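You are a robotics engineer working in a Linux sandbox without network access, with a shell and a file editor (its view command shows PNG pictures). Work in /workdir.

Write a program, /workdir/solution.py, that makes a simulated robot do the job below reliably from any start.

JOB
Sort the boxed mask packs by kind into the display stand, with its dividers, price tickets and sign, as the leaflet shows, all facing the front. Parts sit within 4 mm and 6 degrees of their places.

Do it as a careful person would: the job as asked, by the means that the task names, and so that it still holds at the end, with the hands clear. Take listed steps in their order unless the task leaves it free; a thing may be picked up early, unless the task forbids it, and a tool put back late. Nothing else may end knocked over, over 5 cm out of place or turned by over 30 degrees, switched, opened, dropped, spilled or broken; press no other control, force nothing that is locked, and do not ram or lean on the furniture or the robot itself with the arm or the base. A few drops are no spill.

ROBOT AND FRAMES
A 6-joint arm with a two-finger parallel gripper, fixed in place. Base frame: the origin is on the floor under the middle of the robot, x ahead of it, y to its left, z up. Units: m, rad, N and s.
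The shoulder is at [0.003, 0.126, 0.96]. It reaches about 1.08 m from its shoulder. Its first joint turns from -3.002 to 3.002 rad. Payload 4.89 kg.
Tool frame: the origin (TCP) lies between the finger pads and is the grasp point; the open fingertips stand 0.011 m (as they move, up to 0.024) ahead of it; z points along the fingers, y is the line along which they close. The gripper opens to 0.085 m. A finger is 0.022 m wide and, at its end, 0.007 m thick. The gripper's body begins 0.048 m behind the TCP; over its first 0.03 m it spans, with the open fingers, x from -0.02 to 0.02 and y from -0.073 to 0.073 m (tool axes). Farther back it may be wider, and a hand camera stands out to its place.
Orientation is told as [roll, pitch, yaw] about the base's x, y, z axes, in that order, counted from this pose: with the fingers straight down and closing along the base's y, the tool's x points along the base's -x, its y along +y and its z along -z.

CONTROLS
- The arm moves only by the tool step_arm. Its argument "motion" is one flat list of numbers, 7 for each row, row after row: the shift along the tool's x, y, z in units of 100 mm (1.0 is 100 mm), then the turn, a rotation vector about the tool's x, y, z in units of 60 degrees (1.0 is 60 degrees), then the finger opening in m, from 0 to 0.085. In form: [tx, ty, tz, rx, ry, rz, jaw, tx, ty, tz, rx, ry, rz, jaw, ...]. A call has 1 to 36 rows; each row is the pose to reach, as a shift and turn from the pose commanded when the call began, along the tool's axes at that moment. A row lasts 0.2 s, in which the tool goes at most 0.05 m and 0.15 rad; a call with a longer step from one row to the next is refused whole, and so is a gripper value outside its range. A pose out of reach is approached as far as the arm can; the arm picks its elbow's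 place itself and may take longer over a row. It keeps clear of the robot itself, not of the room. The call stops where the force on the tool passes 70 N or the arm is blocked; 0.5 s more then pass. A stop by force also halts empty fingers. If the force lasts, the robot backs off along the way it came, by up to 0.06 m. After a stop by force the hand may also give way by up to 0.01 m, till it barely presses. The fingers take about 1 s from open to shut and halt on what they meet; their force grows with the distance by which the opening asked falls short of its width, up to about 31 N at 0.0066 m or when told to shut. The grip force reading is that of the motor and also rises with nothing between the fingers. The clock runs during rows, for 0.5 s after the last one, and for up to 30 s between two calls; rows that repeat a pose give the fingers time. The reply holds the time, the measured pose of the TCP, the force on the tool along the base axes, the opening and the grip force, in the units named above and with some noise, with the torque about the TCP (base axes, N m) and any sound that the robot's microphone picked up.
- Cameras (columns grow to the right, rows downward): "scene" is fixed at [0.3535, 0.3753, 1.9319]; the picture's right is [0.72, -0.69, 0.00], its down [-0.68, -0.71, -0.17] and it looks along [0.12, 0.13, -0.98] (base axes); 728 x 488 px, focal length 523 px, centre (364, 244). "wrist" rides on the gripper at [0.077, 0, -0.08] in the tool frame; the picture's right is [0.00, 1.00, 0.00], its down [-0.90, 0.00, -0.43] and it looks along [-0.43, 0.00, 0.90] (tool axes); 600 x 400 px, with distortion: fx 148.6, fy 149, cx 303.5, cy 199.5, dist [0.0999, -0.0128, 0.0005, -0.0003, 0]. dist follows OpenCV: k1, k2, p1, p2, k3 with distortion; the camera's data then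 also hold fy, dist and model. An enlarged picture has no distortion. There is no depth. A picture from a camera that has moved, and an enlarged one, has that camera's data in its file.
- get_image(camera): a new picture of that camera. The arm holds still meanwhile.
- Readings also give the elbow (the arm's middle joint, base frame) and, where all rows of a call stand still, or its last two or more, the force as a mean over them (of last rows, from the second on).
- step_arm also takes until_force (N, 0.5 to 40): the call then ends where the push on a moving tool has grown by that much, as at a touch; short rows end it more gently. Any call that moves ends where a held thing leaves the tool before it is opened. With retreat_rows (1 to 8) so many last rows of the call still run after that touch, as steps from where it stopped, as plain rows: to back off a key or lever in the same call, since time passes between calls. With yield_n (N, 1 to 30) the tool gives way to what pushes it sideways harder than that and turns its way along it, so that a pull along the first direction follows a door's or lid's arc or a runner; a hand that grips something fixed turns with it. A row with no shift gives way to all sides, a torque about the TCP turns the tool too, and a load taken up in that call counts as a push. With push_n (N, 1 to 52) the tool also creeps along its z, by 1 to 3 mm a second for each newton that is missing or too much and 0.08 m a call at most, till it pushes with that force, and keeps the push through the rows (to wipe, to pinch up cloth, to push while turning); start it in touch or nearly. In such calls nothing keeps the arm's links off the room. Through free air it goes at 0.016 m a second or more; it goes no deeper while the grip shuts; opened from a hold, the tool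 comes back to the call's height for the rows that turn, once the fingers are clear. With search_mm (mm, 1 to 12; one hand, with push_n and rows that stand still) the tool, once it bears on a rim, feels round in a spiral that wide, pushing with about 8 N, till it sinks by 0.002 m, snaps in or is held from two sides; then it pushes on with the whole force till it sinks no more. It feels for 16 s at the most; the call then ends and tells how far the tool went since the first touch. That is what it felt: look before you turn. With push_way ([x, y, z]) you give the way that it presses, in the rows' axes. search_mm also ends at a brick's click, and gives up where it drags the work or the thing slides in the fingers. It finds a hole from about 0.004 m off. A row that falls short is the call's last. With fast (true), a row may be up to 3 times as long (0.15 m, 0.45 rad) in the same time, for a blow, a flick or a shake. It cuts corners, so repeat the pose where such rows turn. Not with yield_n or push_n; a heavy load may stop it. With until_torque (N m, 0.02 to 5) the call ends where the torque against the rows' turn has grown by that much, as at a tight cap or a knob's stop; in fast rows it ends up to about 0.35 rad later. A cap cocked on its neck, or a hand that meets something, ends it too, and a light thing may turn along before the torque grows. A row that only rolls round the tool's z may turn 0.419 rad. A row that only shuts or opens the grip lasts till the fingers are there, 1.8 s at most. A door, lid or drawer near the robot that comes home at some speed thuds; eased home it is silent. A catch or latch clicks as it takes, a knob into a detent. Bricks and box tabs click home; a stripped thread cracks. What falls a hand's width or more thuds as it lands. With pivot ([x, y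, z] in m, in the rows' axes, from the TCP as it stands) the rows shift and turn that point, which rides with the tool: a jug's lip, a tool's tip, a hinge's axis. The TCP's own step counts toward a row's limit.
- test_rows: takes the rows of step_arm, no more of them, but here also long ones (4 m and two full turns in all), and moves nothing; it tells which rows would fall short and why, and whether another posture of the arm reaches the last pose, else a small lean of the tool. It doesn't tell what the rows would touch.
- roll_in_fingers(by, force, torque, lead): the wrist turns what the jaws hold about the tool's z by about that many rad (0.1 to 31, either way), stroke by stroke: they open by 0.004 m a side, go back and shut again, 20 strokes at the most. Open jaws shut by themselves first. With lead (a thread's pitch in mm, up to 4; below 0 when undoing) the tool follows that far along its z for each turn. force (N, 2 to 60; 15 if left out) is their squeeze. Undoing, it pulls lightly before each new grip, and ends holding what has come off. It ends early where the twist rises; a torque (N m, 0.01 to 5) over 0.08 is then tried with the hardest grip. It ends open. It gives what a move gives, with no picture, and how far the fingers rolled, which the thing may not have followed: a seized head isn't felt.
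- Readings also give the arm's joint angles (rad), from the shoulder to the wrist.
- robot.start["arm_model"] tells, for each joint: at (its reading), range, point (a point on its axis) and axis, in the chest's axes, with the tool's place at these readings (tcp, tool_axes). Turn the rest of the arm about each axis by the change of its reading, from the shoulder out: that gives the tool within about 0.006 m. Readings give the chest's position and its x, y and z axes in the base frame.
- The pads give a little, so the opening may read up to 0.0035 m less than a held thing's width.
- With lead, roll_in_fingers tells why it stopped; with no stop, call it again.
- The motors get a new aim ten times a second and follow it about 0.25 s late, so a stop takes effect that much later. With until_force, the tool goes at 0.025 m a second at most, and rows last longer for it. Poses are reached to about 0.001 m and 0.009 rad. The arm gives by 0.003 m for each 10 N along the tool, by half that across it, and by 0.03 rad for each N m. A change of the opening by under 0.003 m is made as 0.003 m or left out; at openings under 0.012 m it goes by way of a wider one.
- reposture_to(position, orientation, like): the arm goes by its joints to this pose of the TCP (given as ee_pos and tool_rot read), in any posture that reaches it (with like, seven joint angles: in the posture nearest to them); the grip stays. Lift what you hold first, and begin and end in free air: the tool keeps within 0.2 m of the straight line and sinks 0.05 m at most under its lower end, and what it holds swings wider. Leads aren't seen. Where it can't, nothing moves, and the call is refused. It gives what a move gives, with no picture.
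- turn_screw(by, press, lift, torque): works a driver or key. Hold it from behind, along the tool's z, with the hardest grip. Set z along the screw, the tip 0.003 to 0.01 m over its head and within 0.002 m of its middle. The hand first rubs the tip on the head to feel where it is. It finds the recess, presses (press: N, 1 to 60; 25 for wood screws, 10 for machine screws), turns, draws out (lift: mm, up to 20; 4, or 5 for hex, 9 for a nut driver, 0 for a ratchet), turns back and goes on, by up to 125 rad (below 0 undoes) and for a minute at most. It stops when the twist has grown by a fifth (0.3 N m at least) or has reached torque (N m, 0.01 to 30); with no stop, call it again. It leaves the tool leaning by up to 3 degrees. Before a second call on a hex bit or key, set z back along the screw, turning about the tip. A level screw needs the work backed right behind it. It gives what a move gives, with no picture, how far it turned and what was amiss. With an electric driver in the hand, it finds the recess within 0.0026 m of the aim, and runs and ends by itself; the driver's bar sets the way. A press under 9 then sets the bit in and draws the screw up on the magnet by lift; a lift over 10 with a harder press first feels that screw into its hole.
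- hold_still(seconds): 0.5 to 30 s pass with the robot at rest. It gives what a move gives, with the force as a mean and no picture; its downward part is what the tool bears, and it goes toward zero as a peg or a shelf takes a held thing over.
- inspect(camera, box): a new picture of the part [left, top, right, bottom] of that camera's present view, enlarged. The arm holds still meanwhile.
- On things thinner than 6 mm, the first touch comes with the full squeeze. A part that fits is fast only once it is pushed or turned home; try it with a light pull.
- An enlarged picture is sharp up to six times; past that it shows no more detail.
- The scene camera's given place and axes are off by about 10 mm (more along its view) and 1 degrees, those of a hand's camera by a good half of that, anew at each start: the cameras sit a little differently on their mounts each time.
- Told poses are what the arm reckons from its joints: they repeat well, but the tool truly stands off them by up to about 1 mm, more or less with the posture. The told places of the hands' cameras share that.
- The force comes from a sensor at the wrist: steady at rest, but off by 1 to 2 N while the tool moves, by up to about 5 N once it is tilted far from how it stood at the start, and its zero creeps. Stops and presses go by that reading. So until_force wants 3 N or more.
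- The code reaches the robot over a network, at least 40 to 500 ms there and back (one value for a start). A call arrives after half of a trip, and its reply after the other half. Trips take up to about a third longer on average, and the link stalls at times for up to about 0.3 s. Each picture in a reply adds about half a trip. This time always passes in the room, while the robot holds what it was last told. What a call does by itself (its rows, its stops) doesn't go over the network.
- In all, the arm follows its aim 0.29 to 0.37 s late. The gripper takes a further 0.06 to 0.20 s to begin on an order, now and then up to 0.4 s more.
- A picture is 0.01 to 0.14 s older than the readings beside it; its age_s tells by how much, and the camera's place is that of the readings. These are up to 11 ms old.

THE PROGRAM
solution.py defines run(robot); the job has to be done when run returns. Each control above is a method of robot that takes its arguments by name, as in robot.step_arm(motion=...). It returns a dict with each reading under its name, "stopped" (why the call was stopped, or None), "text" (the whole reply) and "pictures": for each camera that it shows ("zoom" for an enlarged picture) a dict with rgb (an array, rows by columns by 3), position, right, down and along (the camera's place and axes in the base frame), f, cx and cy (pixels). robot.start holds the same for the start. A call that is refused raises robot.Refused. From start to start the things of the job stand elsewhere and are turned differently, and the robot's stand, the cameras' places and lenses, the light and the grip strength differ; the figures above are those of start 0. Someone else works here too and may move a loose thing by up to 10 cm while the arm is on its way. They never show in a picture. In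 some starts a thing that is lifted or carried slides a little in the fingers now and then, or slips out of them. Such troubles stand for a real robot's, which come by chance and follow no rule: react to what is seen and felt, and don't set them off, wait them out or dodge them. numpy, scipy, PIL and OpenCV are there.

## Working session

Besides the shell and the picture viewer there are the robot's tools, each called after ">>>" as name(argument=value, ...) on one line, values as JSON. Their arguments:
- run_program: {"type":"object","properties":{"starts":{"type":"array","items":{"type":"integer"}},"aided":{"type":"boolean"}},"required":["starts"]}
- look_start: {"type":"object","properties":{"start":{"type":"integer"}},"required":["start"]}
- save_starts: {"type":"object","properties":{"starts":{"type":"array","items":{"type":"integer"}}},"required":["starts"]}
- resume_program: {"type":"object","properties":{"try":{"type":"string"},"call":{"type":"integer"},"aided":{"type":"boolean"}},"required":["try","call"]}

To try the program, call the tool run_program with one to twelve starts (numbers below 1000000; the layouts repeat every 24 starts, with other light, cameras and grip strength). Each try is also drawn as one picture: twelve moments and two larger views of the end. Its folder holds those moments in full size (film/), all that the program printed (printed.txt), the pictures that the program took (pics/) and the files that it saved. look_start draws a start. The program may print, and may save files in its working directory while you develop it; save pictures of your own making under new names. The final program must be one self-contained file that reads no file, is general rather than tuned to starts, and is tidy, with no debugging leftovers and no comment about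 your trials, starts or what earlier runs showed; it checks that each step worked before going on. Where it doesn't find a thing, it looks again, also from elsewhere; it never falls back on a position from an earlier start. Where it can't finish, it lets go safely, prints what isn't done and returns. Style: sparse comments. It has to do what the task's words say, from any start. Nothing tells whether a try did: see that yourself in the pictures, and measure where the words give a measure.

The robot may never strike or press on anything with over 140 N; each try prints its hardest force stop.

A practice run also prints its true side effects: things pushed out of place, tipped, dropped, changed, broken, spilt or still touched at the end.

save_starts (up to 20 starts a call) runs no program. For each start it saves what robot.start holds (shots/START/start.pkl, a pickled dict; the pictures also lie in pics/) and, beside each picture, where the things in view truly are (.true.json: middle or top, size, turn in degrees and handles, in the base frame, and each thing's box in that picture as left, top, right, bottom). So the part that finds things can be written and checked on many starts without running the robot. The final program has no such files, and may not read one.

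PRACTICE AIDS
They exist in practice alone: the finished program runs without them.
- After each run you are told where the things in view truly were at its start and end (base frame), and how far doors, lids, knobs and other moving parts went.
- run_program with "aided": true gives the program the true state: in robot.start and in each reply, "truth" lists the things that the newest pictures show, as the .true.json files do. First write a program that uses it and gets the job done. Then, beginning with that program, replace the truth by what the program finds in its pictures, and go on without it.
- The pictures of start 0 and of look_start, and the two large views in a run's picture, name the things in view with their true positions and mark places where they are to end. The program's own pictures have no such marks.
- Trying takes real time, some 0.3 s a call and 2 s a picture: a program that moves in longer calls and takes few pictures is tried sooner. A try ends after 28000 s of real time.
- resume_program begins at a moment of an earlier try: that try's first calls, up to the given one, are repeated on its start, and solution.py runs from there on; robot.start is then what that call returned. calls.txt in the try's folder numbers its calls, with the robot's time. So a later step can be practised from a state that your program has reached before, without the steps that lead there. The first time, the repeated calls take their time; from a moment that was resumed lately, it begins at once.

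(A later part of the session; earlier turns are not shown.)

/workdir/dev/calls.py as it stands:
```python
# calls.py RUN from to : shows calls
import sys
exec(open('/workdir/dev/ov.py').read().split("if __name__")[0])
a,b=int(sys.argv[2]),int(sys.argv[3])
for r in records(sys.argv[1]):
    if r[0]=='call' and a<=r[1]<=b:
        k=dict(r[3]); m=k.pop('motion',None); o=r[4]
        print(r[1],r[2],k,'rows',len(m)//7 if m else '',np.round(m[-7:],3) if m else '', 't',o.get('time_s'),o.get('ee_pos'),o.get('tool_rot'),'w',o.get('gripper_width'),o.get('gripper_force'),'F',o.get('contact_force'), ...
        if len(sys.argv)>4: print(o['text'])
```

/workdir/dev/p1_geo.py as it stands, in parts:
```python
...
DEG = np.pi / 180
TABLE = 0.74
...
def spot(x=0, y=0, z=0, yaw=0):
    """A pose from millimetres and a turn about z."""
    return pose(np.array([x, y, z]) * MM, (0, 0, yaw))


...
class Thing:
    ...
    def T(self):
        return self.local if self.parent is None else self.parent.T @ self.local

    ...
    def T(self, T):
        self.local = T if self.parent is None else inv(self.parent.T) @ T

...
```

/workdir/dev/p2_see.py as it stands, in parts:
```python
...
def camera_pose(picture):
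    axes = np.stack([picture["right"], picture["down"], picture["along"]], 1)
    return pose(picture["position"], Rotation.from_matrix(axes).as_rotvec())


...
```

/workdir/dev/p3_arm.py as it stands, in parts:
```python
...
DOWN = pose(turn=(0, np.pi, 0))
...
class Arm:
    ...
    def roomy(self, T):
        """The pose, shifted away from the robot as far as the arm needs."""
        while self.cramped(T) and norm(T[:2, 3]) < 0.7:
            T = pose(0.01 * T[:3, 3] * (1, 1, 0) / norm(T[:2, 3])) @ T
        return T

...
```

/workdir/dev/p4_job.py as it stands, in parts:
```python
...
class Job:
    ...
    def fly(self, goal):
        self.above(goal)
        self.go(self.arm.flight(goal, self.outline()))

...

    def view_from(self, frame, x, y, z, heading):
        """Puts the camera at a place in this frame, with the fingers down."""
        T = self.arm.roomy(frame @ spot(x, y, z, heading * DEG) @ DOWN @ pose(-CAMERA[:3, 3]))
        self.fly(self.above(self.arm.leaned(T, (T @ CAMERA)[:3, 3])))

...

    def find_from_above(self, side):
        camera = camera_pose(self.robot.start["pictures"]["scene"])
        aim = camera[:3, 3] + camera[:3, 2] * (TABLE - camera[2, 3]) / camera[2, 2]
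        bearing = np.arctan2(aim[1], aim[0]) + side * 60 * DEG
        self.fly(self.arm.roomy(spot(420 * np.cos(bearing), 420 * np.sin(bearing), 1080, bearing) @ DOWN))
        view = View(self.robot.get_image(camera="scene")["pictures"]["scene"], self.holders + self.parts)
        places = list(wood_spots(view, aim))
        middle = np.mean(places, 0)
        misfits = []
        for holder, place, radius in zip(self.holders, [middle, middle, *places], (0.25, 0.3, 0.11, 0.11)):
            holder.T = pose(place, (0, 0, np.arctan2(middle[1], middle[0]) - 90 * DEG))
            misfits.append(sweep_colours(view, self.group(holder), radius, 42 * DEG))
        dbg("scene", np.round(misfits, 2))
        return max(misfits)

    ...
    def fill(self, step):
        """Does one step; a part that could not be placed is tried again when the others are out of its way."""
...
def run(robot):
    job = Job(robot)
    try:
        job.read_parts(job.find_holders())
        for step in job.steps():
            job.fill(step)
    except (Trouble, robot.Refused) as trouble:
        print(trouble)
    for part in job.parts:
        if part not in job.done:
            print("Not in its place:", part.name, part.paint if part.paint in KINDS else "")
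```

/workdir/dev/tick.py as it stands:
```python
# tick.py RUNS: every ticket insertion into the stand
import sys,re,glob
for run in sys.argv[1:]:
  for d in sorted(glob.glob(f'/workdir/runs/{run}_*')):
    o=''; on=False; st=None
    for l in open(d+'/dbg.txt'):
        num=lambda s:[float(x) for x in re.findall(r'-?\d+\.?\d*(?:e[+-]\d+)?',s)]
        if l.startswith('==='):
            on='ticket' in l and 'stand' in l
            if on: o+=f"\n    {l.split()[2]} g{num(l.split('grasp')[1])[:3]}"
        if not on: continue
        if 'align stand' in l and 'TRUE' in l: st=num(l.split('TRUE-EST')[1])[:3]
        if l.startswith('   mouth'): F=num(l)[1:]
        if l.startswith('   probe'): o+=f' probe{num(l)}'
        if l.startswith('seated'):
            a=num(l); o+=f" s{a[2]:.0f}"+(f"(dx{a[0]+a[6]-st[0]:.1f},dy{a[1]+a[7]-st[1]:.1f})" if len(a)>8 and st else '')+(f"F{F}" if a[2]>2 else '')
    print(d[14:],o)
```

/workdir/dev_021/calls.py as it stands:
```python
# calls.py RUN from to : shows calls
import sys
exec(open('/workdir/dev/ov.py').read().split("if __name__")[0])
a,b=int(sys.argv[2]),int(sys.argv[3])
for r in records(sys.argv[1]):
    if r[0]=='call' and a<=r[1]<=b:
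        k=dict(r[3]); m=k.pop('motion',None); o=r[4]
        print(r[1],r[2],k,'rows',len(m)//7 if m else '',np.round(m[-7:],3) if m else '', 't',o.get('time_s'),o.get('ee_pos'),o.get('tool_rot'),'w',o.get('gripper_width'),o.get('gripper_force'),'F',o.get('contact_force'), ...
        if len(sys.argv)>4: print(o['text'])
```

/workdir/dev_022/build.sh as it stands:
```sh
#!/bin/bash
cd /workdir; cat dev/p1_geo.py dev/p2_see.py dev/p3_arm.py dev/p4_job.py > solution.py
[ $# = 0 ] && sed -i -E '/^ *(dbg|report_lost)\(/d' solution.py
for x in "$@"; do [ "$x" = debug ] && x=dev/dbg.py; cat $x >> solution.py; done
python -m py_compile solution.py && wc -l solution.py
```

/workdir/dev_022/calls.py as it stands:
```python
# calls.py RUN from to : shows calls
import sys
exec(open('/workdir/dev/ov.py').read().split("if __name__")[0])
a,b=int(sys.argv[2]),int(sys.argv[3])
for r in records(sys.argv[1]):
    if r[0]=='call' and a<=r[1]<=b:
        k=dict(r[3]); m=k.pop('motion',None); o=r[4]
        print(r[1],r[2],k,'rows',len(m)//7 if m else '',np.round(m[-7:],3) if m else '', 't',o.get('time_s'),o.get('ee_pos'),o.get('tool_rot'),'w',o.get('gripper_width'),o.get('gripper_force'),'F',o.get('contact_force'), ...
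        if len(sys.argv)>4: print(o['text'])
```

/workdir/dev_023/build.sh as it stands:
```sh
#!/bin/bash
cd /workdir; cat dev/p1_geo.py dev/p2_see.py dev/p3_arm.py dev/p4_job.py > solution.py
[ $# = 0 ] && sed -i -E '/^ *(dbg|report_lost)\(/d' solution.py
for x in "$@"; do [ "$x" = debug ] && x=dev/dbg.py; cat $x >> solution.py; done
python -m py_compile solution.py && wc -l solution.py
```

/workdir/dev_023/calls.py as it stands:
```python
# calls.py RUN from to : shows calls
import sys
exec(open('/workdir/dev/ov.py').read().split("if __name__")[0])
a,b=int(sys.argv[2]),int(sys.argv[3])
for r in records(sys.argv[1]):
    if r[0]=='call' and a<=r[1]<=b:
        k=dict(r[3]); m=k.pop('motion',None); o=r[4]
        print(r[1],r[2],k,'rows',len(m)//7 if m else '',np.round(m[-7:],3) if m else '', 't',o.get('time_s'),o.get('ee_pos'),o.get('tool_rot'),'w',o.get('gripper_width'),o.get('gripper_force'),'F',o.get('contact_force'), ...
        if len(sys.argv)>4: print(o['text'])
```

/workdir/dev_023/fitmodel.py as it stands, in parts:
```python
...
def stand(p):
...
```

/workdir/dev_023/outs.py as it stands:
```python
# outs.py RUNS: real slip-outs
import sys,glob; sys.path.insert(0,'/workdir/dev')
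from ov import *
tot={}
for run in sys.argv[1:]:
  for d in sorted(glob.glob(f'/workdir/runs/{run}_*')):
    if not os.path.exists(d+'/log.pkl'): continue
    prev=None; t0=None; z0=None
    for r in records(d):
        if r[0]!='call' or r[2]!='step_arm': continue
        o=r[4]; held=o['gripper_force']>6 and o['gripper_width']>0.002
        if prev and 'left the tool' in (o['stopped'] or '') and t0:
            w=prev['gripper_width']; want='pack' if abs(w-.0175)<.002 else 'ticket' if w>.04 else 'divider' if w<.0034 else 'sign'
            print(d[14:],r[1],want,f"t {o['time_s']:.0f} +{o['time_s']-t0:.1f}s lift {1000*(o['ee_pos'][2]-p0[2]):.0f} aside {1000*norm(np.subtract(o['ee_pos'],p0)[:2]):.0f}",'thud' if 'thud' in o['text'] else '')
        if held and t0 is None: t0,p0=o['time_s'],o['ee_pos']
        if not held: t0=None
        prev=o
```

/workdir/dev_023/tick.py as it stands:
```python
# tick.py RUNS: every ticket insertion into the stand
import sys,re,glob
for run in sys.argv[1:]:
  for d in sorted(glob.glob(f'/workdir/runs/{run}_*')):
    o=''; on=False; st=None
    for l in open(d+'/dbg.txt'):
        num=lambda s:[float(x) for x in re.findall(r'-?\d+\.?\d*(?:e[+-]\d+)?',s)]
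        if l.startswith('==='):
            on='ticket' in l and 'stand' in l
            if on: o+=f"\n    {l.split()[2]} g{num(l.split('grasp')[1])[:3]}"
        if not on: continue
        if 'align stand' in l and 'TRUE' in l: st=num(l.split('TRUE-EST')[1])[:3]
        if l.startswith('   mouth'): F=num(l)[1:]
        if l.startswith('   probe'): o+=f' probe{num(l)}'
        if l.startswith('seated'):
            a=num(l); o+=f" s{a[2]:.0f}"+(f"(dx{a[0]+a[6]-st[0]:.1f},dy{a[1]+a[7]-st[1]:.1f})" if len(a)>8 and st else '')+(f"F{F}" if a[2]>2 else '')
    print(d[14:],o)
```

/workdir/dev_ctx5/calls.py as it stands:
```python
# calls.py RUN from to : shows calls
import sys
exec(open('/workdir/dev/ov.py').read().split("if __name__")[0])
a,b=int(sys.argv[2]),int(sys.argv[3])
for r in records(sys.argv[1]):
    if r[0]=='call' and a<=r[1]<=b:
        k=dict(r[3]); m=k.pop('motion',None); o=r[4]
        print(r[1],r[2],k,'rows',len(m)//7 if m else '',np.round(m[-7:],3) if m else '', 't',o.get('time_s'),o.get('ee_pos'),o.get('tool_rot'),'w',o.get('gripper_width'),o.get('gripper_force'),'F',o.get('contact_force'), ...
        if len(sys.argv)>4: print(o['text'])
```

```bash
cd /workdir; python - <<'EOF'
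def edit(p,pairs):
    s=open(p).read()
    for a,b in pairs:
        assert s.count(a)==1,(s.count(a),a)
        s=s.replace(a,b)
    open(p,'w').write(s)
edit('dev/p4_job.py',[
('''    def find_from_above(self, side):
        camera = camera_pose(self.robot.start["pictures"]["scene"])
        aim = camera[:3, 3] + camera[:3, 2] * (TABLE - camera[2, 3]) / camera[2, 2]
        bearing = np.arctan2(aim[1], aim[0]) + side * 60 * DEG
        self.fly(self.arm.roomy(spot(420 * np.cos(bearing), 420 * np.sin(bearing), 1080, bearing) @ DOWN))
''','''    def find_from_above(self, side):
        camera = camera_pose(self.robot.start["pictures"]["scene"])
        aim = camera[:3, 3] + camera[:3, 2] * (TABLE - camera[2, 3]) / camera[2, 2]
        self.park(aim, side)
'''),
('''    def view_from(self, frame''','''    def park(self, place, side):
        """Swings the arm to one side of a place on the table."""
        bearing = np.arctan2(place[1], place[0]) + side * 60 * DEG
        self.fly(self.arm.roomy(spot(420 * np.cos(bearing), 420 * np.sin(bearing), 1080, bearing) @ DOWN))

    def view_from(self, frame'''),
('''            job.fill(step)
''','''            job.fill(step)
        job.park(job.stand.T[:3, 3], -1)
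'''),
])
EOF
sed -n 70,120p dev/dbg.py; dev/build.sh debug
```

```text
    try: _run(spy)
    except Exception: print(_tb.format_exc()[-300:])
    print(f'real {_time.time() - t0:.0f}s cpu {_time.process_time():.0f}s calls {spy.n} views {_D["n"]} robot time {spy.t}')

_an = Arm.note
def _note(self, reply):
    _an(self, reply); j = _D['job']
    for p in j.group(self.hand)[1:] if j else []:
        e = terr(p)
        if e is not None and norm(e[:3]) < 30 and (norm(e[:3]) > 3.5 or abs(e[4] - e[5]) > 1.5): dbg(f'   HELD t={reply["time_s"]} w={self.width} z={p.T[2,3]-TABLE:.3f}', ftr(e))
Arm.note = _note
1545 solution.py
```

>>> run_program(starts=[116,114,113,112,120,124,125,126,127,128], aided=true)

```text
start 116: the program ran to its end; ended at 1237 s after 572 calls; force stops 0; side effects: none; picture: runs/025_start116/film.png
truly, at the start (base frame, m): mask display stand middle [0.509, 0.684, 0.835], turned -46.0 degrees; lane divider middle [0.311, 0.643, 0.803], turned -135.0 degrees; lane divider middle [0.396, 0.559, 0.803], turned -135.0 degrees; lane divider middle [0.481, 0.474, 0.803], turned -135.0 degrees; black price ticket middle [0.401, 0.5, 0.769], turned -45.0 degrees; green price ticket middle [0.274, 0.627, 0.769], turned -45.0 degrees; white price ticket middle [0.465, 0.436, 0.769], turned -45.0 degrees; pink price ticket middle [0.337, 0.564, 0.769], turned -45.0 degrees; mask sign middle [0.423, 0.585, 0.791], turned -45.0 degrees; boxed kids mask pack middle [0.144, 0.821, 0.811], turned -50.0 degrees; boxed cloth mask pack middle [0.177, 0.849, 0.811], turned -50.0 degrees; boxed pale mask pack middle [0.209, 0.877, 0.811], turned -50.0 degrees; boxed cloth mask pack middle [0.242, 0.905, 0.811], turned 130.0 degrees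; boxed kids mask pack middle [0.275, 0.933, 0.811], turned -50.0 degrees; boxed cloth mask pack middle [0.307, 0.961, 0.811], turned -50.0 degrees; boxed pink mask pack middle [0.649, 0.317, 0.811], turned -39.0 degrees
truly, at the end (base frame, m): mask display stand middle [0.509, 0.684, 0.835], turned -46.0 degrees; lane divider middle [0.439, 0.759, 0.804], turned -46.0 degrees; lane divider middle [0.511, 0.685, 0.804], turned -46.0 degrees; lane divider middle [0.583, 0.614, 0.804], turned -45.0 degrees; black price ticket middle [0.344, 0.736, 0.772], turned -46.0 degrees; green price ticket middle [0.416, 0.664, 0.772], turned -46.0 degrees; white price ticket middle [0.487, 0.591, 0.772], turned -45.0 degrees; pink price ticket middle [0.559, 0.518, 0.772], turned -45.0 degrees; mask sign middle [0.568, 0.742, 0.947], turned -46.0 degrees; boxed kids mask pack middle [0.475, 0.722, 0.837], turned -46.0 degrees; boxed cloth mask pack middle [0.43, 0.823, 0.859], turned -46.0 degrees; boxed pale mask pack middle [0.547, 0.651, 0.837], turned -46.0 degrees; boxed cloth mask pack middle [0.377, 0.769, 0.815], turned -46.0 degrees; boxed kids mask pack middle [0.447, 0.698, 0.815], turned -45.0 degrees; boxed cloth mask pack middle [0.405, 0.795, 0.837], turned -46.0 degrees; boxed pink mask pack middle [0.646, 0.604, 0.859], turned -46.0 degrees
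real 1706s cpu 161s calls 572 views 189 robot time 1236.7

start 114: the program ran to its end; ended at 1086 s after 428 calls; force stops 0; side effects: none; picture: runs/025_start114/film.png
truly, at the start (base frame, m): mask display stand middle [0.505, 0.664, 0.835], turned -46.0 degrees; lane divider middle [0.271, 0.607, 0.803], turned -130.0 degrees; lane divider middle [0.362, 0.53, 0.803], turned -130.0 degrees; lane divider middle [0.454, 0.452, 0.803], turned -130.0 degrees; black price ticket middle [0.372, 0.472, 0.769], turned -40.0 degrees; green price ticket middle [0.235, 0.588, 0.769], turned -40.0 degrees; white price ticket middle [0.441, 0.413, 0.769], turned -40.0 degrees; pink price ticket middle [0.304, 0.53, 0.769], turned -40.0 degrees; mask sign middle [0.387, 0.559, 0.791], turned -40.0 degrees; boxed kids mask pack middle [0.114, 0.77, 0.811], turned -43.0 degrees; boxed cloth mask pack middle [0.143, 0.802, 0.811], turned -43.0 degrees; boxed pale mask pack middle [0.172, 0.834, 0.811], turned -43.0 degrees; boxed cloth mask pack middle [0.201, 0.865, 0.811], turned 137.0 degrees; boxed kids mask pack middle [0.23, 0.897, 0.811], turned -43.0 degrees; boxed cloth mask pack middle [0.26, 0.929, 0.811], turned -43.0 degrees; boxed pink mask pack middle [0.595, 0.327, 0.811], turned -47.0 degrees
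truly, at the end (base frame, m): mask display stand middle [0.505, 0.664, 0.835], turned -46.0 degrees; lane divider middle [0.436, 0.74, 0.804], turned -47.0 degrees; lane divider middle [0.507, 0.666, 0.804], turned -46.0 degrees; lane divider middle [0.579, 0.594, 0.804], turned -46.0 degrees; black price ticket middle [0.34, 0.717, 0.772], turned -45.0 degrees; green price ticket middle [0.411, 0.645, 0.772], turned -46.0 degrees; white price ticket middle [0.482, 0.571, 0.772], turned -46.0 degrees; pink price ticket middle [0.553, 0.498, 0.772], turned -46.0 degrees; mask sign middle [0.563, 0.721, 0.947], turned -47.0 degrees; boxed kids mask pack middle [0.472, 0.702, 0.837], turned -46.0 degrees; boxed cloth mask pack middle [0.428, 0.803, 0.859], turned -47.0 degrees; boxed pale mask pack middle [0.542, 0.63, 0.837], turned -47.0 degrees; boxed cloth mask pack middle [0.373, 0.75, 0.815], turned -47.0 degrees; boxed kids mask pack middle [0.444, 0.676, 0.815], turned -46.0 degrees; boxed cloth mask pack middle [0.401, 0.774, 0.837], turned -47.0 degrees; boxed pink mask pack middle [0.642, 0.584, 0.859], turned -46.0 degrees
real 1519s cpu 48s calls 428 views 137 robot time 1086.3

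start 113: the program ran to its end; ended at 893 s after 427 calls; force stops 0; side effects: none; picture: runs/025_start113/film.png
truly, at the start (base frame, m): mask display stand middle [0.441, 0.755, 0.835], turned -50.0 degrees; lane divider middle [0.198, 0.674, 0.803], turned -134.0 degrees; lane divider middle [0.284, 0.59, 0.803], turned -134.0 degrees; lane divider middle [0.371, 0.507, 0.803], turned -134.0 degrees; black price ticket middle [0.29, 0.532, 0.769], turned -44.0 degrees; green price ticket middle [0.161, 0.657, 0.769], turned -44.0 degrees; white price ticket middle [0.355, 0.469, 0.769], turned -44.0 degrees; pink price ticket middle [0.225, 0.594, 0.769], turned -44.0 degrees; mask sign middle [0.311, 0.618, 0.791], turned -44.0 degrees; boxed kids mask pack middle [0.076, 0.818, 0.811], turned -38.0 degrees; boxed cloth mask pack middle [0.103, 0.852, 0.811], turned -38.0 degrees; boxed pale mask pack middle [0.129, 0.885, 0.811], turned -38.0 degrees; boxed cloth mask pack middle [0.156, 0.919, 0.811], turned 142.0 degrees; boxed kids mask pack middle [0.183, 0.953, 0.811], turned -38.0 degrees; boxed cloth mask pack middle [0.209, 0.986, 0.811], turned -38.0 degrees; boxed pink mask pack middle [0.5, 0.406, 0.811], turned -56.0 degrees
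truly, at the end (base frame, m): mask display stand middle [0.441, 0.755, 0.835], turned -50.0 degrees; lane divider middle [0.377, 0.835, 0.804], turned -51.0 degrees; lane divider middle [0.444, 0.757, 0.804], turned -50.0 degrees; lane divider middle [0.51, 0.68, 0.804], turned -49.0 degrees; black price ticket middle [0.28, 0.82, 0.772], turned -50.0 degrees; green price ticket middle [0.346, 0.742, 0.772], turned -50.0 degrees; white price ticket middle [0.412, 0.664, 0.772], turned -49.0 degrees; pink price ticket middle [0.479, 0.586, 0.772], turned -50.0 degrees; mask sign middle [0.504, 0.808, 0.947], turned -49.0 degrees; boxed kids mask pack middle [0.41, 0.796, 0.837], turned -50.0 degrees; boxed cloth mask pack middle [0.345, 0.875, 0.837], turned -50.0 degrees; boxed pale mask pack middle [0.477, 0.717, 0.837], turned -50.0 degrees; boxed cloth mask pack middle [0.373, 0.899, 0.859], turned -49.0 degrees; boxed kids mask pack middle [0.381, 0.773, 0.815], turned -49.0 degrees; boxed cloth mask pack middle [0.315, 0.85, 0.815], turned -50.0 degrees; boxed pink mask pack middle [0.572, 0.665, 0.859], turned -50.0 degrees
real 1308s cpu 74s calls 427 views 139 robot time 892.7

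start 112: the program ran to its end; ended at 1135 s after 542 calls; force stops 0; side effects: none; picture: runs/025_start112/film.png
truly, at the start (base frame, m): mask display stand middle [0.538, 0.635, 0.835], turned -32.0 degrees; lane divider middle [0.311, 0.573, 0.803], turned -135.0 degrees; lane divider middle [0.396, 0.488, 0.803], turned -135.0 degrees; lane divider middle [0.481, 0.403, 0.803], turned -135.0 degrees; black price ticket middle [0.401, 0.429, 0.769], turned -45.0 degrees; green price ticket middle [0.274, 0.556, 0.769], turned -45.0 degrees; white price ticket middle [0.465, 0.366, 0.769], turned -45.0 degrees; pink price ticket middle [0.337, 0.493, 0.769], turned -45.0 degrees; mask sign middle [0.423, 0.515, 0.791], turned -45.0 degrees; boxed kids mask pack middle [0.163, 0.727, 0.811], turned -46.0 degrees; boxed cloth mask pack middle [0.194, 0.758, 0.811], turned -46.0 degrees; boxed pale mask pack middle [0.224, 0.788, 0.811], turned -46.0 degrees; boxed cloth mask pack middle [0.255, 0.818, 0.811], turned 134.0 degrees; boxed kids mask pack middle [0.286, 0.848, 0.811], turned -46.0 degrees; boxed cloth mask pack middle [0.317, 0.878, 0.811], turned -46.0 degrees; boxed pink mask pack middle [0.665, 0.274, 0.811], turned -32.0 degrees
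truly, at the end (base frame, m): mask display stand middle [0.538, 0.635, 0.835], turned -32.0 degrees; lane divider middle [0.453, 0.692, 0.804], turned -32.0 degrees; lane divider middle [0.54, 0.638, 0.804], turned -33.0 degrees; lane divider middle [0.626, 0.583, 0.804], turned -32.0 degrees; black price ticket middle [0.365, 0.648, 0.772], turned -32.0 degrees; green price ticket middle [0.451, 0.594, 0.772], turned -33.0 degrees; white price ticket middle [0.267, 0.547, 0.769], turned -42.0 degrees; pink price ticket middle [0.624, 0.485, 0.772], turned -32.0 degrees; mask sign middle [0.582, 0.705, 0.947], turned -32.0 degrees; boxed kids mask pack middle [0.517, 0.698, 0.859], turned -33.0 degrees; boxed cloth mask pack middle [0.431, 0.752, 0.859], turned -32.0 degrees; boxed pale mask pack middle [0.603, 0.642, 0.859], turned -32.0 degrees; boxed cloth mask pack middle [0.39, 0.689, 0.815], turned -32.0 degrees; boxed kids mask pack middle [0.476, 0.633, 0.815], turned -32.0 degrees; boxed cloth mask pack middle [0.41, 0.721, 0.837], turned -32.0 degrees; boxed pink mask pack middle [0.689, 0.588, 0.859], turned -32.0 degrees
Not in its place: ticket pale
real 1622s cpu 115s calls 542 views 161 robot time 1134.6

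start 120: the program ran to its end; ended at 969 s after 407 calls; force stops 0; side effects: none; picture: runs/025_start120/film.png
truly, at the start (base frame, m): mask display stand middle [0.536, 0.712, 0.835], turned -44.0 degrees; lane divider middle [0.324, 0.654, 0.803], turned -134.0 degrees; lane divider middle [0.41, 0.57, 0.803], turned -134.0 degrees; lane divider middle [0.496, 0.486, 0.803], turned -134.0 degrees; black price ticket middle [0.415, 0.512, 0.769], turned -44.0 degrees; green price ticket middle [0.287, 0.638, 0.769], turned -44.0 degrees; white price ticket middle [0.48, 0.449, 0.769], turned -44.0 degrees; pink price ticket middle [0.351, 0.575, 0.769], turned -44.0 degrees; mask sign middle [0.437, 0.598, 0.791], turned -44.0 degrees; boxed kids mask pack middle [0.142, 0.817, 0.811], turned -53.0 degrees; boxed cloth mask pack middle [0.177, 0.842, 0.811], turned -53.0 degrees; boxed pale mask pack middle [0.211, 0.868, 0.811], turned -53.0 degrees; boxed cloth mask pack middle [0.246, 0.894, 0.811], turned 127.0 degrees; boxed kids mask pack middle [0.28, 0.919, 0.811], turned -53.0 degrees; boxed cloth mask pack middle [0.315, 0.945, 0.811], turned -53.0 degrees; boxed pink mask pack middle [0.629, 0.35, 0.811], turned -51.0 degrees
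truly, at the end (base frame, m): mask display stand middle [0.536, 0.712, 0.835], turned -44.0 degrees; lane divider middle [0.465, 0.784, 0.804], turned -44.0 degrees; lane divider middle [0.538, 0.714, 0.804], turned -44.0 degrees; lane divider middle [0.611, 0.642, 0.804], turned -44.0 degrees; black price ticket middle [0.37, 0.76, 0.772], turned -45.0 degrees; green price ticket middle [0.444, 0.688, 0.772], turned -44.0 degrees; white price ticket middle [0.517, 0.617, 0.772], turned -44.0 degrees; pink price ticket middle [0.59, 0.547, 0.772], turned -44.0 degrees; mask sign middle [0.593, 0.77, 0.947], turned -44.0 degrees; boxed kids mask pack middle [0.501, 0.749, 0.837], turned -44.0 degrees; boxed cloth mask pack middle [0.456, 0.846, 0.859], turned -44.0 degrees; boxed pale mask pack middle [0.575, 0.677, 0.837], turned -44.0 degrees; boxed cloth mask pack middle [0.4, 0.794, 0.815], turned -44.0 degrees; boxed kids mask pack middle [0.475, 0.722, 0.815], turned -44.0 degrees; boxed cloth mask pack middle [0.429, 0.819, 0.837], turned -44.0 degrees; boxed pink mask pack middle [0.674, 0.634, 0.859], turned -44.0 degrees
real 1282s cpu 42s calls 407 views 131 robot time 968.8

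start 124: the program ran to its end; ended at 765 s after 389 calls; force stops 0; side effects: none; picture: runs/025_start124/film.png
truly, at the start (base frame, m): mask display stand middle [0.417, 0.641, 0.835], turned -52.0 degrees; lane divider middle [0.156, 0.568, 0.803], turned -137.0 degrees; lane divider middle [0.238, 0.481, 0.803], turned -137.0 degrees; lane divider middle [0.321, 0.393, 0.803], turned -137.0 degrees; black price ticket middle [0.242, 0.422, 0.769], turned -47.0 degrees; green price ticket middle [0.118, 0.553, 0.769], turned -47.0 degrees; white price ticket middle [0.303, 0.356, 0.769], turned -47.0 degrees; pink price ticket middle [0.18, 0.487, 0.769], turned -47.0 degrees; mask sign middle [0.266, 0.507, 0.791], turned -47.0 degrees; boxed kids mask pack middle [0.023, 0.733, 0.811], turned -44.0 degrees; boxed cloth mask pack middle [0.053, 0.763, 0.811], turned -44.0 degrees; boxed pale mask pack middle [0.084, 0.794, 0.811], turned -44.0 degrees; boxed cloth mask pack middle [0.114, 0.825, 0.811], turned 136.0 degrees; boxed kids mask pack middle [0.144, 0.855, 0.811], turned -44.0 degrees; boxed cloth mask pack middle [0.174, 0.886, 0.811], turned -44.0 degrees; boxed pink mask pack middle [0.49, 0.295, 0.811], turned -53.0 degrees
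truly, at the end (base frame, m): mask display stand middle [0.417, 0.641, 0.835], turned -52.0 degrees; lane divider middle [0.357, 0.722, 0.804], turned -52.0 degrees; lane divider middle [0.419, 0.643, 0.804], turned -52.0 degrees; lane divider middle [0.482, 0.563, 0.804], turned -52.0 degrees; black price ticket middle [0.259, 0.711, 0.772], turned -52.0 degrees; green price ticket middle [0.322, 0.632, 0.772], turned -52.0 degrees; white price ticket middle [0.385, 0.55, 0.772], turned -52.0 degrees; pink price ticket middle [0.447, 0.47, 0.772], turned -52.0 degrees; mask sign middle [0.481, 0.692, 0.947], turned -52.0 degrees; boxed kids mask pack middle [0.387, 0.683, 0.837], turned -52.0 degrees; boxed cloth mask pack middle [0.355, 0.786, 0.859], turned -52.0 degrees; boxed pale mask pack middle [0.452, 0.602, 0.837], turned -52.0 degrees; boxed cloth mask pack middle [0.296, 0.741, 0.815], turned -52.0 degrees; boxed kids mask pack middle [0.359, 0.66, 0.815], turned -52.0 degrees; boxed cloth mask pack middle [0.325, 0.763, 0.837], turned -52.0 degrees; boxed pink mask pack middle [0.544, 0.546, 0.859], turned -52.0 degrees
real 1182s cpu 40s calls 389 views 124 robot time 765.2

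start 125: the program ran to its end; ended at 820 s after 412 calls; force stops 0; side effects: none; picture: runs/025_start125/film.png
truly, at the start (base frame, m): mask display stand middle [0.442, 0.671, 0.835], turned -46.0 degrees; lane divider middle [0.205, 0.608, 0.803], turned -135.0 degrees; lane divider middle [0.29, 0.523, 0.803], turned -135.0 degrees; lane divider middle [0.375, 0.438, 0.803], turned -135.0 degrees; black price ticket middle [0.295, 0.465, 0.769], turned -45.0 degrees; green price ticket middle [0.168, 0.592, 0.769], turned -45.0 degrees; white price ticket middle [0.359, 0.401, 0.769], turned -45.0 degrees; pink price ticket middle [0.231, 0.528, 0.769], turned -45.0 degrees; mask sign middle [0.317, 0.55, 0.791], turned -45.0 degrees; boxed kids mask pack middle [0.065, 0.765, 0.811], turned -53.0 degrees; boxed cloth mask pack middle [0.099, 0.791, 0.811], turned -53.0 degrees; boxed pale mask pack middle [0.134, 0.817, 0.811], turned -53.0 degrees; boxed cloth mask pack middle [0.168, 0.843, 0.811], turned 127.0 degrees; boxed kids mask pack middle [0.202, 0.869, 0.811], turned -53.0 degrees; boxed cloth mask pack middle [0.236, 0.895, 0.811], turned -53.0 degrees; boxed pink mask pack middle [0.514, 0.326, 0.811], turned -42.0 degrees
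truly, at the end (base frame, m): mask display stand middle [0.442, 0.671, 0.835], turned -46.0 degrees; lane divider middle [0.374, 0.747, 0.804], turned -46.0 degrees; lane divider middle [0.444, 0.673, 0.804], turned -47.0 degrees; lane divider middle [0.516, 0.6, 0.804], turned -47.0 degrees; black price ticket middle [0.277, 0.726, 0.772], turned -46.0 degrees; green price ticket middle [0.348, 0.652, 0.772], turned -46.0 degrees; white price ticket middle [0.419, 0.578, 0.772], turned -46.0 degrees; pink price ticket middle [0.489, 0.505, 0.772], turned -46.0 degrees; mask sign middle [0.501, 0.729, 0.947], turned -46.0 degrees; boxed kids mask pack middle [0.41, 0.71, 0.837], turned -47.0 degrees; boxed cloth mask pack middle [0.366, 0.81, 0.859], turned -46.0 degrees; boxed pale mask pack middle [0.48, 0.636, 0.837], turned -47.0 degrees; boxed cloth mask pack middle [0.311, 0.758, 0.815], turned -47.0 degrees; boxed kids mask pack middle [0.382, 0.684, 0.815], turned -46.0 degrees; boxed cloth mask pack middle [0.339, 0.785, 0.837], turned -46.0 degrees; boxed pink mask pack middle [0.578, 0.589, 0.859], turned -46.0 degrees
real 1218s cpu 41s calls 412 views 133 robot time 820.2

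start 126: the program ran to its end; ended at 943 s after 402 calls; force stops 0; side effects: none; picture: runs/025_start126/film.png
truly, at the start (base frame, m): mask display stand middle [0.489, 0.58, 0.835], turned -48.0 degrees; lane divider middle [0.269, 0.538, 0.803], turned -138.0 degrees; lane divider middle [0.348, 0.448, 0.803], turned -138.0 degrees; lane divider middle [0.428, 0.358, 0.803], turned -138.0 degrees; black price ticket middle [0.35, 0.389, 0.769], turned -48.0 degrees; green price ticket middle [0.23, 0.524, 0.769], turned -48.0 degrees; white price ticket middle [0.409, 0.322, 0.769], turned -48.0 degrees; pink price ticket middle [0.29, 0.457, 0.769], turned -48.0 degrees; mask sign middle [0.377, 0.473, 0.791], turned -48.0 degrees; boxed kids mask pack middle [0.147, 0.682, 0.811], turned -50.0 degrees; boxed cloth mask pack middle [0.18, 0.71, 0.811], turned -50.0 degrees; boxed pale mask pack middle [0.213, 0.737, 0.811], turned -50.0 degrees; boxed cloth mask pack middle [0.246, 0.764, 0.811], turned 130.0 degrees; boxed kids mask pack middle [0.28, 0.792, 0.811], turned -50.0 degrees; boxed cloth mask pack middle [0.313, 0.819, 0.811], turned -50.0 degrees; boxed pink mask pack middle [0.601, 0.236, 0.811], turned -46.0 degrees
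truly, at the end (base frame, m): mask display stand middle [0.489, 0.58, 0.835], turned -48.0 degrees; lane divider middle [0.423, 0.657, 0.804], turned -48.0 degrees; lane divider middle [0.491, 0.582, 0.804], turned -49.0 degrees; lane divider middle [0.56, 0.506, 0.804], turned -48.0 degrees; black price ticket middle [0.327, 0.64, 0.772], turned -48.0 degrees; green price ticket middle [0.395, 0.564, 0.772], turned -48.0 degrees; white price ticket middle [0.464, 0.488, 0.772], turned -48.0 degrees; pink price ticket middle [0.531, 0.413, 0.772], turned -48.0 degrees; mask sign middle [0.55, 0.635, 0.947], turned -48.0 degrees; boxed kids mask pack middle [0.485, 0.644, 0.859], turned -48.0 degrees; boxed cloth mask pack middle [0.417, 0.721, 0.859], turned -49.0 degrees; boxed pale mask pack middle [0.556, 0.569, 0.859], turned -48.0 degrees; boxed cloth mask pack middle [0.361, 0.671, 0.815], turned -49.0 degrees; boxed kids mask pack middle [0.429, 0.595, 0.815], turned -48.0 degrees; boxed cloth mask pack middle [0.39, 0.695, 0.837], turned -48.0 degrees; boxed pink mask pack middle [0.623, 0.494, 0.859], turned -48.0 degrees
real 1301s cpu 40s calls 402 views 128 robot time 942.8

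start 127: the program ran to its end; ended at 836 s after 418 calls; force stops 0; side effects: none; picture: runs/025_start127/film.png
truly, at the start (base frame, m): mask display stand middle [0.534, 0.624, 0.835], turned -48.0 degrees; lane divider middle [0.323, 0.583, 0.803], turned -134.0 degrees; lane divider middle [0.409, 0.499, 0.803], turned -134.0 degrees; lane divider middle [0.494, 0.415, 0.803], turned -134.0 degrees; black price ticket middle [0.414, 0.44, 0.769], turned -44.0 degrees; green price ticket middle [0.286, 0.566, 0.769], turned -44.0 degrees; white price ticket middle [0.479, 0.377, 0.769], turned -44.0 degrees; pink price ticket middle [0.35, 0.503, 0.769], turned -44.0 degrees; mask sign middle [0.435, 0.526, 0.791], turned -44.0 degrees; boxed kids mask pack middle [0.181, 0.728, 0.811], turned -49.0 degrees; boxed cloth mask pack middle [0.213, 0.756, 0.811], turned -49.0 degrees; boxed pale mask pack middle [0.246, 0.784, 0.811], turned -49.0 degrees; boxed cloth mask pack middle [0.279, 0.812, 0.811], turned 131.0 degrees; boxed kids mask pack middle [0.311, 0.84, 0.811], turned -49.0 degrees; boxed cloth mask pack middle [0.344, 0.868, 0.811], turned -49.0 degrees; boxed pink mask pack middle [0.633, 0.255, 0.811], turned -38.0 degrees
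truly, at the end (base frame, m): mask display stand middle [0.534, 0.624, 0.835], turned -48.0 degrees; lane divider middle [0.468, 0.701, 0.804], turned -48.0 degrees; lane divider middle [0.605, 0.55, 0.804], turned -47.0 degrees; lane divider middle [0.537, 0.627, 0.804], turned -48.0 degrees; black price ticket middle [0.371, 0.684, 0.772], turned -48.0 degrees; green price ticket middle [0.441, 0.608, 0.772], turned -48.0 degrees; white price ticket middle [0.508, 0.532, 0.772], turned -48.0 degrees; pink price ticket middle [0.577, 0.456, 0.772], turned -48.0 degrees; mask sign middle [0.596, 0.679, 0.947], turned -48.0 degrees; boxed kids mask pack middle [0.531, 0.689, 0.859], turned -48.0 degrees; boxed cloth mask pack middle [0.463, 0.766, 0.859], turned -48.0 degrees; boxed pale mask pack middle [0.6, 0.614, 0.859], turned -48.0 degrees; boxed cloth mask pack middle [0.406, 0.715, 0.815], turned -48.0 degrees; boxed kids mask pack middle [0.475, 0.639, 0.815], turned -48.0 degrees; boxed cloth mask pack middle [0.435, 0.74, 0.837], turned -48.0 degrees; boxed pink mask pack middle [0.668, 0.538, 0.859], turned -47.0 degrees
real 1248s cpu 41s calls 418 views 132 robot time 835.8

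start 128: the program ran to its end; ended at 793 s after 389 calls; force stops 0; side effects: none; picture: runs/025_start128/film.png
truly, at the start (base frame, m): mask display stand middle [0.558, 0.585, 0.835], turned -46.0 degrees; lane divider middle [0.346, 0.537, 0.803], turned -135.0 degrees; lane divider middle [0.431, 0.453, 0.803], turned -135.0 degrees; lane divider middle [0.516, 0.368, 0.803], turned -135.0 degrees; black price ticket middle [0.436, 0.394, 0.769], turned -45.0 degrees; green price ticket middle [0.309, 0.521, 0.769], turned -45.0 degrees; white price ticket middle [0.5, 0.33, 0.769], turned -45.0 degrees; pink price ticket middle [0.373, 0.457, 0.769], turned -45.0 degrees; mask sign middle [0.458, 0.479, 0.791], turned -45.0 degrees; boxed kids mask pack middle [0.229, 0.682, 0.811], turned -39.0 degrees; boxed cloth mask pack middle [0.256, 0.715, 0.811], turned -39.0 degrees; boxed pale mask pack middle [0.283, 0.749, 0.811], turned -39.0 degrees; boxed cloth mask pack middle [0.31, 0.782, 0.811], turned 141.0 degrees; boxed kids mask pack middle [0.336, 0.816, 0.811], turned -39.0 degrees; boxed cloth mask pack middle [0.363, 0.85, 0.811], turned -39.0 degrees; boxed pink mask pack middle [0.652, 0.232, 0.811], turned -45.0 degrees
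truly, at the end (base frame, m): mask display stand middle [0.558, 0.585, 0.835], turned -46.0 degrees; lane divider middle [0.488, 0.66, 0.804], turned -46.0 degrees; lane divider middle [0.631, 0.515, 0.804], turned -46.0 degrees; lane divider middle [0.56, 0.588, 0.804], turned -46.0 degrees; black price ticket middle [0.394, 0.64, 0.772], turned -46.0 degrees; green price ticket middle [0.464, 0.566, 0.772], turned -45.0 degrees; white price ticket middle [0.536, 0.493, 0.772], turned -45.0 degrees; pink price ticket middle [0.607, 0.42, 0.772], turned -45.0 degrees; mask sign middle [0.616, 0.643, 0.947], turned -46.0 degrees; boxed kids mask pack middle [0.551, 0.65, 0.859], turned -46.0 degrees; boxed cloth mask pack middle [0.481, 0.723, 0.859], turned -46.0 degrees; boxed pale mask pack middle [0.624, 0.578, 0.859], turned -46.0 degrees; boxed cloth mask pack middle [0.426, 0.67, 0.815], turned -46.0 degrees; boxed kids mask pack middle [0.498, 0.597, 0.815], turned -46.0 degrees; boxed cloth mask pack middle [0.452, 0.697, 0.837], turned -46.0 degrees; boxed pink mask pack middle [0.694, 0.506, 0.859], turned -46.0 degrees
real 1147s cpu 39s calls 389 views 124 robot time 792.4
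```

```bash
cd /workdir; python dev/events.py 025; python dev/outs.py 025; python dev/tick.py 025 | tail -12
```

```text
025_start112  |divdi s6(-1.4,-1.7,-5.9) |paccl g7.5/0.5/2.7 |paccl s3(2.4,-0,-3) |pacpa g5/-0.1/2.8 |pacpa g9/-0.2/2.7 |ticcl P-1.4 |ticpa "ticket slipped fingers" found 0.94 None |ticpa>tray p0/0/0/0.7 |ticpa>rack p1.5/2.8/-3.8/0.98 P7.4 P7.4 P7.0 P7.3 P-2.7 s11(1.4,2,-7) p3.5/6/-2.4/0.98 P7.2 P7.4 P-2.7 P-2.7 P-2.7 s11(1.2,1.2,-7.1) p3.3/5.6/-1.4/0.98 P10.7 P10.5 P0.4 P0.4 P0.1 s14(1.1,0.4,-10.2) p4.9/7.5/1.6/0.97 P10.0 P9.3 P9.6 P-0.4 P-0.5 s13(1.5,-1.7,-9.3) p3.8/6/7.6/0.97 P-1.1 P-1.4 P-1.6 P-1.6 P-1.9 s12(2.1,-1.7,-8.6) p3/4.9/11.8/0.96 "ticket won't go in" p2.9/5.1/11.4/0.96 P9.5 P8.9 "ticket not where it was put" found 0.95 None |ticpa>tray p0/0/0/0.62 |ticpa>rack "no way take hold ticket" |ticpi "no way take hold ticket" |sigsi s5(2.3,-1,-2.7) "Not place: ticket pale"
025_start113  |divdi g1.1/1.5/3.4 |paccl g7.6/-3.7/3.2 |paccl g7/-0/3 |packi g-2.1/-1.7/1.8 |pacpi s6 |sigsi "rack had looked for" |sigsi "sign not where it was put" found 0.82 stand
025_start114  | "arm was stopped way" |divdi g4.1/2/2.6 |divdi s44(-1.7,-0.1,-0.8) s43(-1.3,-0.5,0) |paccl s53(-2.2,-0.8,-6.4) g6.5/1.9/2.4 |packi g6.5/0.5/3.5 |pacpa s6 |pacpa g7/0.3/2.7 |pacpi g7.5/0.6/2.7 s5
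025_start116  |divdi "divider slipped fingers" found 0.86 rack |divdi g4/-0.1/3.6 |divdi g1.1/1.4/3 |packi s5(-0.5,-0.9,-5.3) |ticki p0.6/4/0/0.94 "ticket slipped fingers" found 0.36 stand "ticket not seen" found 0.05 stand "ticket not seen" found 0.93 None |ticki>tray p5.8/-4.1/34.4/0.34 |ticki>tray p0.2/0/-0.2/0.61 |ticpa p0.5/2.2/0.2/0.98
025_start120  |packi "pack not where it was" found 1.0 tray
025_start124  |packi s6(-0.9,-38.5,-28.4) |ticpi p0.8/3.4/-0.2/0.98
025_start125  |paccl "pack slipped fingers" found 1.04 tray |paccl g0.5/-0.1/0 |packi g6/0.1/2.7 |packi g4.5/0.2/4.7 |pacpi s5(2.4,-0,-5) |ticpa "ticket slipped fingers" found 1.04 stand
025_start126  |paccl g8/0.3/2.7 |pacpa g4.5/0.1/3.3 |pacpi g5.5/0.3/2.7 |pacpi "pack slipped fingers" found 1.04 tray
025_start127  |divdi "divider slipped fingers" found 0.9 rack |divdi "divider slipped fingers" found 0.98 rack |divdi s4(-0.6,0.2,-3.1) |paccl g0.5/0.1/1.1 |packi s6(-0,-1.2,-5.7)
025_start128  |paccl g9.5/0.4/3.5 |paccl g15/0/2.5 |pacpa s4(0.7,-0.6,-4.2) |sigsi s8(0.6,-0.9,-5.4)
025_start112 354 ticket t 710 +2.4s lift 203 aside 1 thud
025_start116 46 divider t 108 +1.5s lift 115 aside 1 
025_start116 354 ticket t 728 +8.6s lift 43 aside 146 
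025_start125 106 pack t 234 +1.7s lift 110 aside 3 
025_start125 374 ticket t 740 +7.6s lift 137 aside 188 thud
025_start126 299 pack t 701 +1.8s lift 103 aside 0 
025_start127 27 divider t 69 +1.5s lift 113 aside 0 
025_start127 59 divider t 138 +1.6s lift 115 aside 0 
    pale g[0.0, 0.22, -0.98] s-1(dx0.5,dy0.0)
    pink g[0.0, 0.22, -0.98] s0(dx-0.4,dy0.8)
025_start127 
    cloth g[0.0, 0.22, -0.98] s0(dx-0.3,dy1.7)
    kids g[0.0, 0.22, -0.98] s0(dx0.1,dy1.4)
    pale g[0.0, 0.22, -0.98] s0(dx-0.6,dy-0.2)
    pink g[0.0, 0.22, -0.98] s0(dx0.6,dy0.2)
025_start128 
    cloth g[0.0, 0.22, -0.98] s0(dx-0.2,dy-0.1)
    kids g[0.0, 0.22, -0.98] s-0(dx-0.4,dy0.2)
    pale g[0.0, 0.22, -0.98] s-0(dx0.0,dy1.3)
    pink g[0.0, 0.22, -0.98] s0(dx-1.0,dy1.2)
```

```bash
cd /workdir; python dev/calls.py 025_start116 349 355 | cut -c1-330; echo; python dev/calls.py 025_start125 369 375 | cut -c1-330; grep -n "=== ticket pale" runs/025_start112/dbg.txt
```

```text
349 inspect {'camera': 'wrist', 'box': [236, 188, 371, 278]} rows   t None None None w None None F None None STOP None
350 step_arm {} rows 10 [-0.458 -0.004 -1.998  0.     0.     0.     0.052] t 722.9 [0.276, 0.6272, 0.9902] [-0.002, -0.225, 0.789] w 0.0561 19.1 F [0.0, -0.9, -0.1] [0.1, -0.04, 0.04] STOP None
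351 step_arm {} rows 6 [-1.221e+00 -7.330e-01  2.780e-01  1.000e-03  4.000e-03  1.100e-02
  5.200e-02] t 724.8 [0.4162, 0.664, 0.99] [0.007, -0.223, 0.779] w 0.0561 18.9 F [-0.2, -0.5, 0.1] [0.06, -0.05, 0.0] STOP None
352 inspect {'camera': 'wrist', 'box': [236, 183, 371, 273]} rows   t None None None w None None F None None STOP None
353 inspect {'camera': 'wrist', 'box': [144, 8, 461, 219]} rows   t None None None w None None F None None STOP None
354 step_arm {} rows 9 [ 3.480e-01 -1.000e-02  1.576e+00  6.000e-03  3.000e-03  1.000e-03
  5.200e-02] t 728.3 [0.4168, 0.6653, 0.8283] [-0.003, -0.223, 0.78] w 0.0512 0.1 F [0.3, -1.2, 0.0] [0.14, 0.02, 0.02] STOP stopped in row 9: the held thing left the tool; the commanded pose is now the measured one
355 step_arm {} rows 24 [-0.456 -0.317 -2.069 -0.169  0.165 -1.489  0.052] t 733.8 [0.4378, 0.6421, 1.0401] [0.002, -0.004, 2.346] w 0.0512 0.1 F [-0.5, -0.9, 0.0] [0.12, -0.08, -0.01] STOP None

369 inspect {'camera': 'wrist', 'box': [236, 189, 371, 280]} rows   t None None None w None None F None None STOP None
370 step_arm {} rows 10 [-0.449 -0.007 -1.996 -0.    -0.    -0.     0.052] t 734.9 [0.3589, 0.4024, 0.9889] [-0.002, -0.22, 0.778] w 0.0561 20.8 F [0.1, 0.2, -0.8] [-0.02, 0.02, 0.01] STOP None
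371 step_arm {} rows 7 [-1.624e+00  8.440e-01  3.560e-01  1.000e-03 -4.000e-03  1.500e-02
  5.200e-02] t 737.0 [0.4185, 0.5792, 0.9893] [-0.002, -0.222, 0.759] w 0.0561 20.6 F [-0.3, -0.2, -0.8] [0.06, -0.03, 0.0] STOP None
372 inspect {'camera': 'wrist', 'box': [236, 184, 371, 275]} rows   t None None None w None None F None None STOP None
373 inspect {'camera': 'wrist', 'box': [147, 8, 464, 219]} rows   t None None None w None None F None None STOP None
374 step_arm {} rows 9 [ 3.570e-01  1.300e-02  1.613e+00 -7.000e-03  4.000e-03 -1.000e-03
  5.200e-02] t 739.5 [0.4186, 0.5808, 0.9222] [0.007, -0.218, 0.761] w 0.0512 0.1 F [0.0, 0.1, 0.0] [-0.02, 0.04, 0.05] STOP stopped in row 5: the held thing left the tool; the commanded pose is now the measured one
375 step_arm {} rows 21 [-0.25  -0.301 -1.156 -0.158  0.169 -1.495  0.052] t 744.4 [0.4393, 0.5578, 1.0401] [0.002, 0.005, 2.335] w 0.0512 0.0 F [0.2, 0.7, -0.8] [-0.09, 0.04, -0.02] STOP None
273:=== ticket pale stand [ 51. -81.  14.] grasp [ 0.    0.22 -0.98] -0.0
332:=== ticket pale tray [ 0.  5. 43.] grasp [ 0.  1. -0.] -0.0
346:=== ticket pale rack [-135.  -38.    7.] grasp [ 0.    0.56 -0.83] -0.0
566:=== ticket pale tray [ 0.  5. 43.] grasp [ 0.  1. -0.] -0.0
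579:=== ticket pale rack [-135.  -38.    7.] grasp [ 0.    0.56 -0.83] -0.0
```

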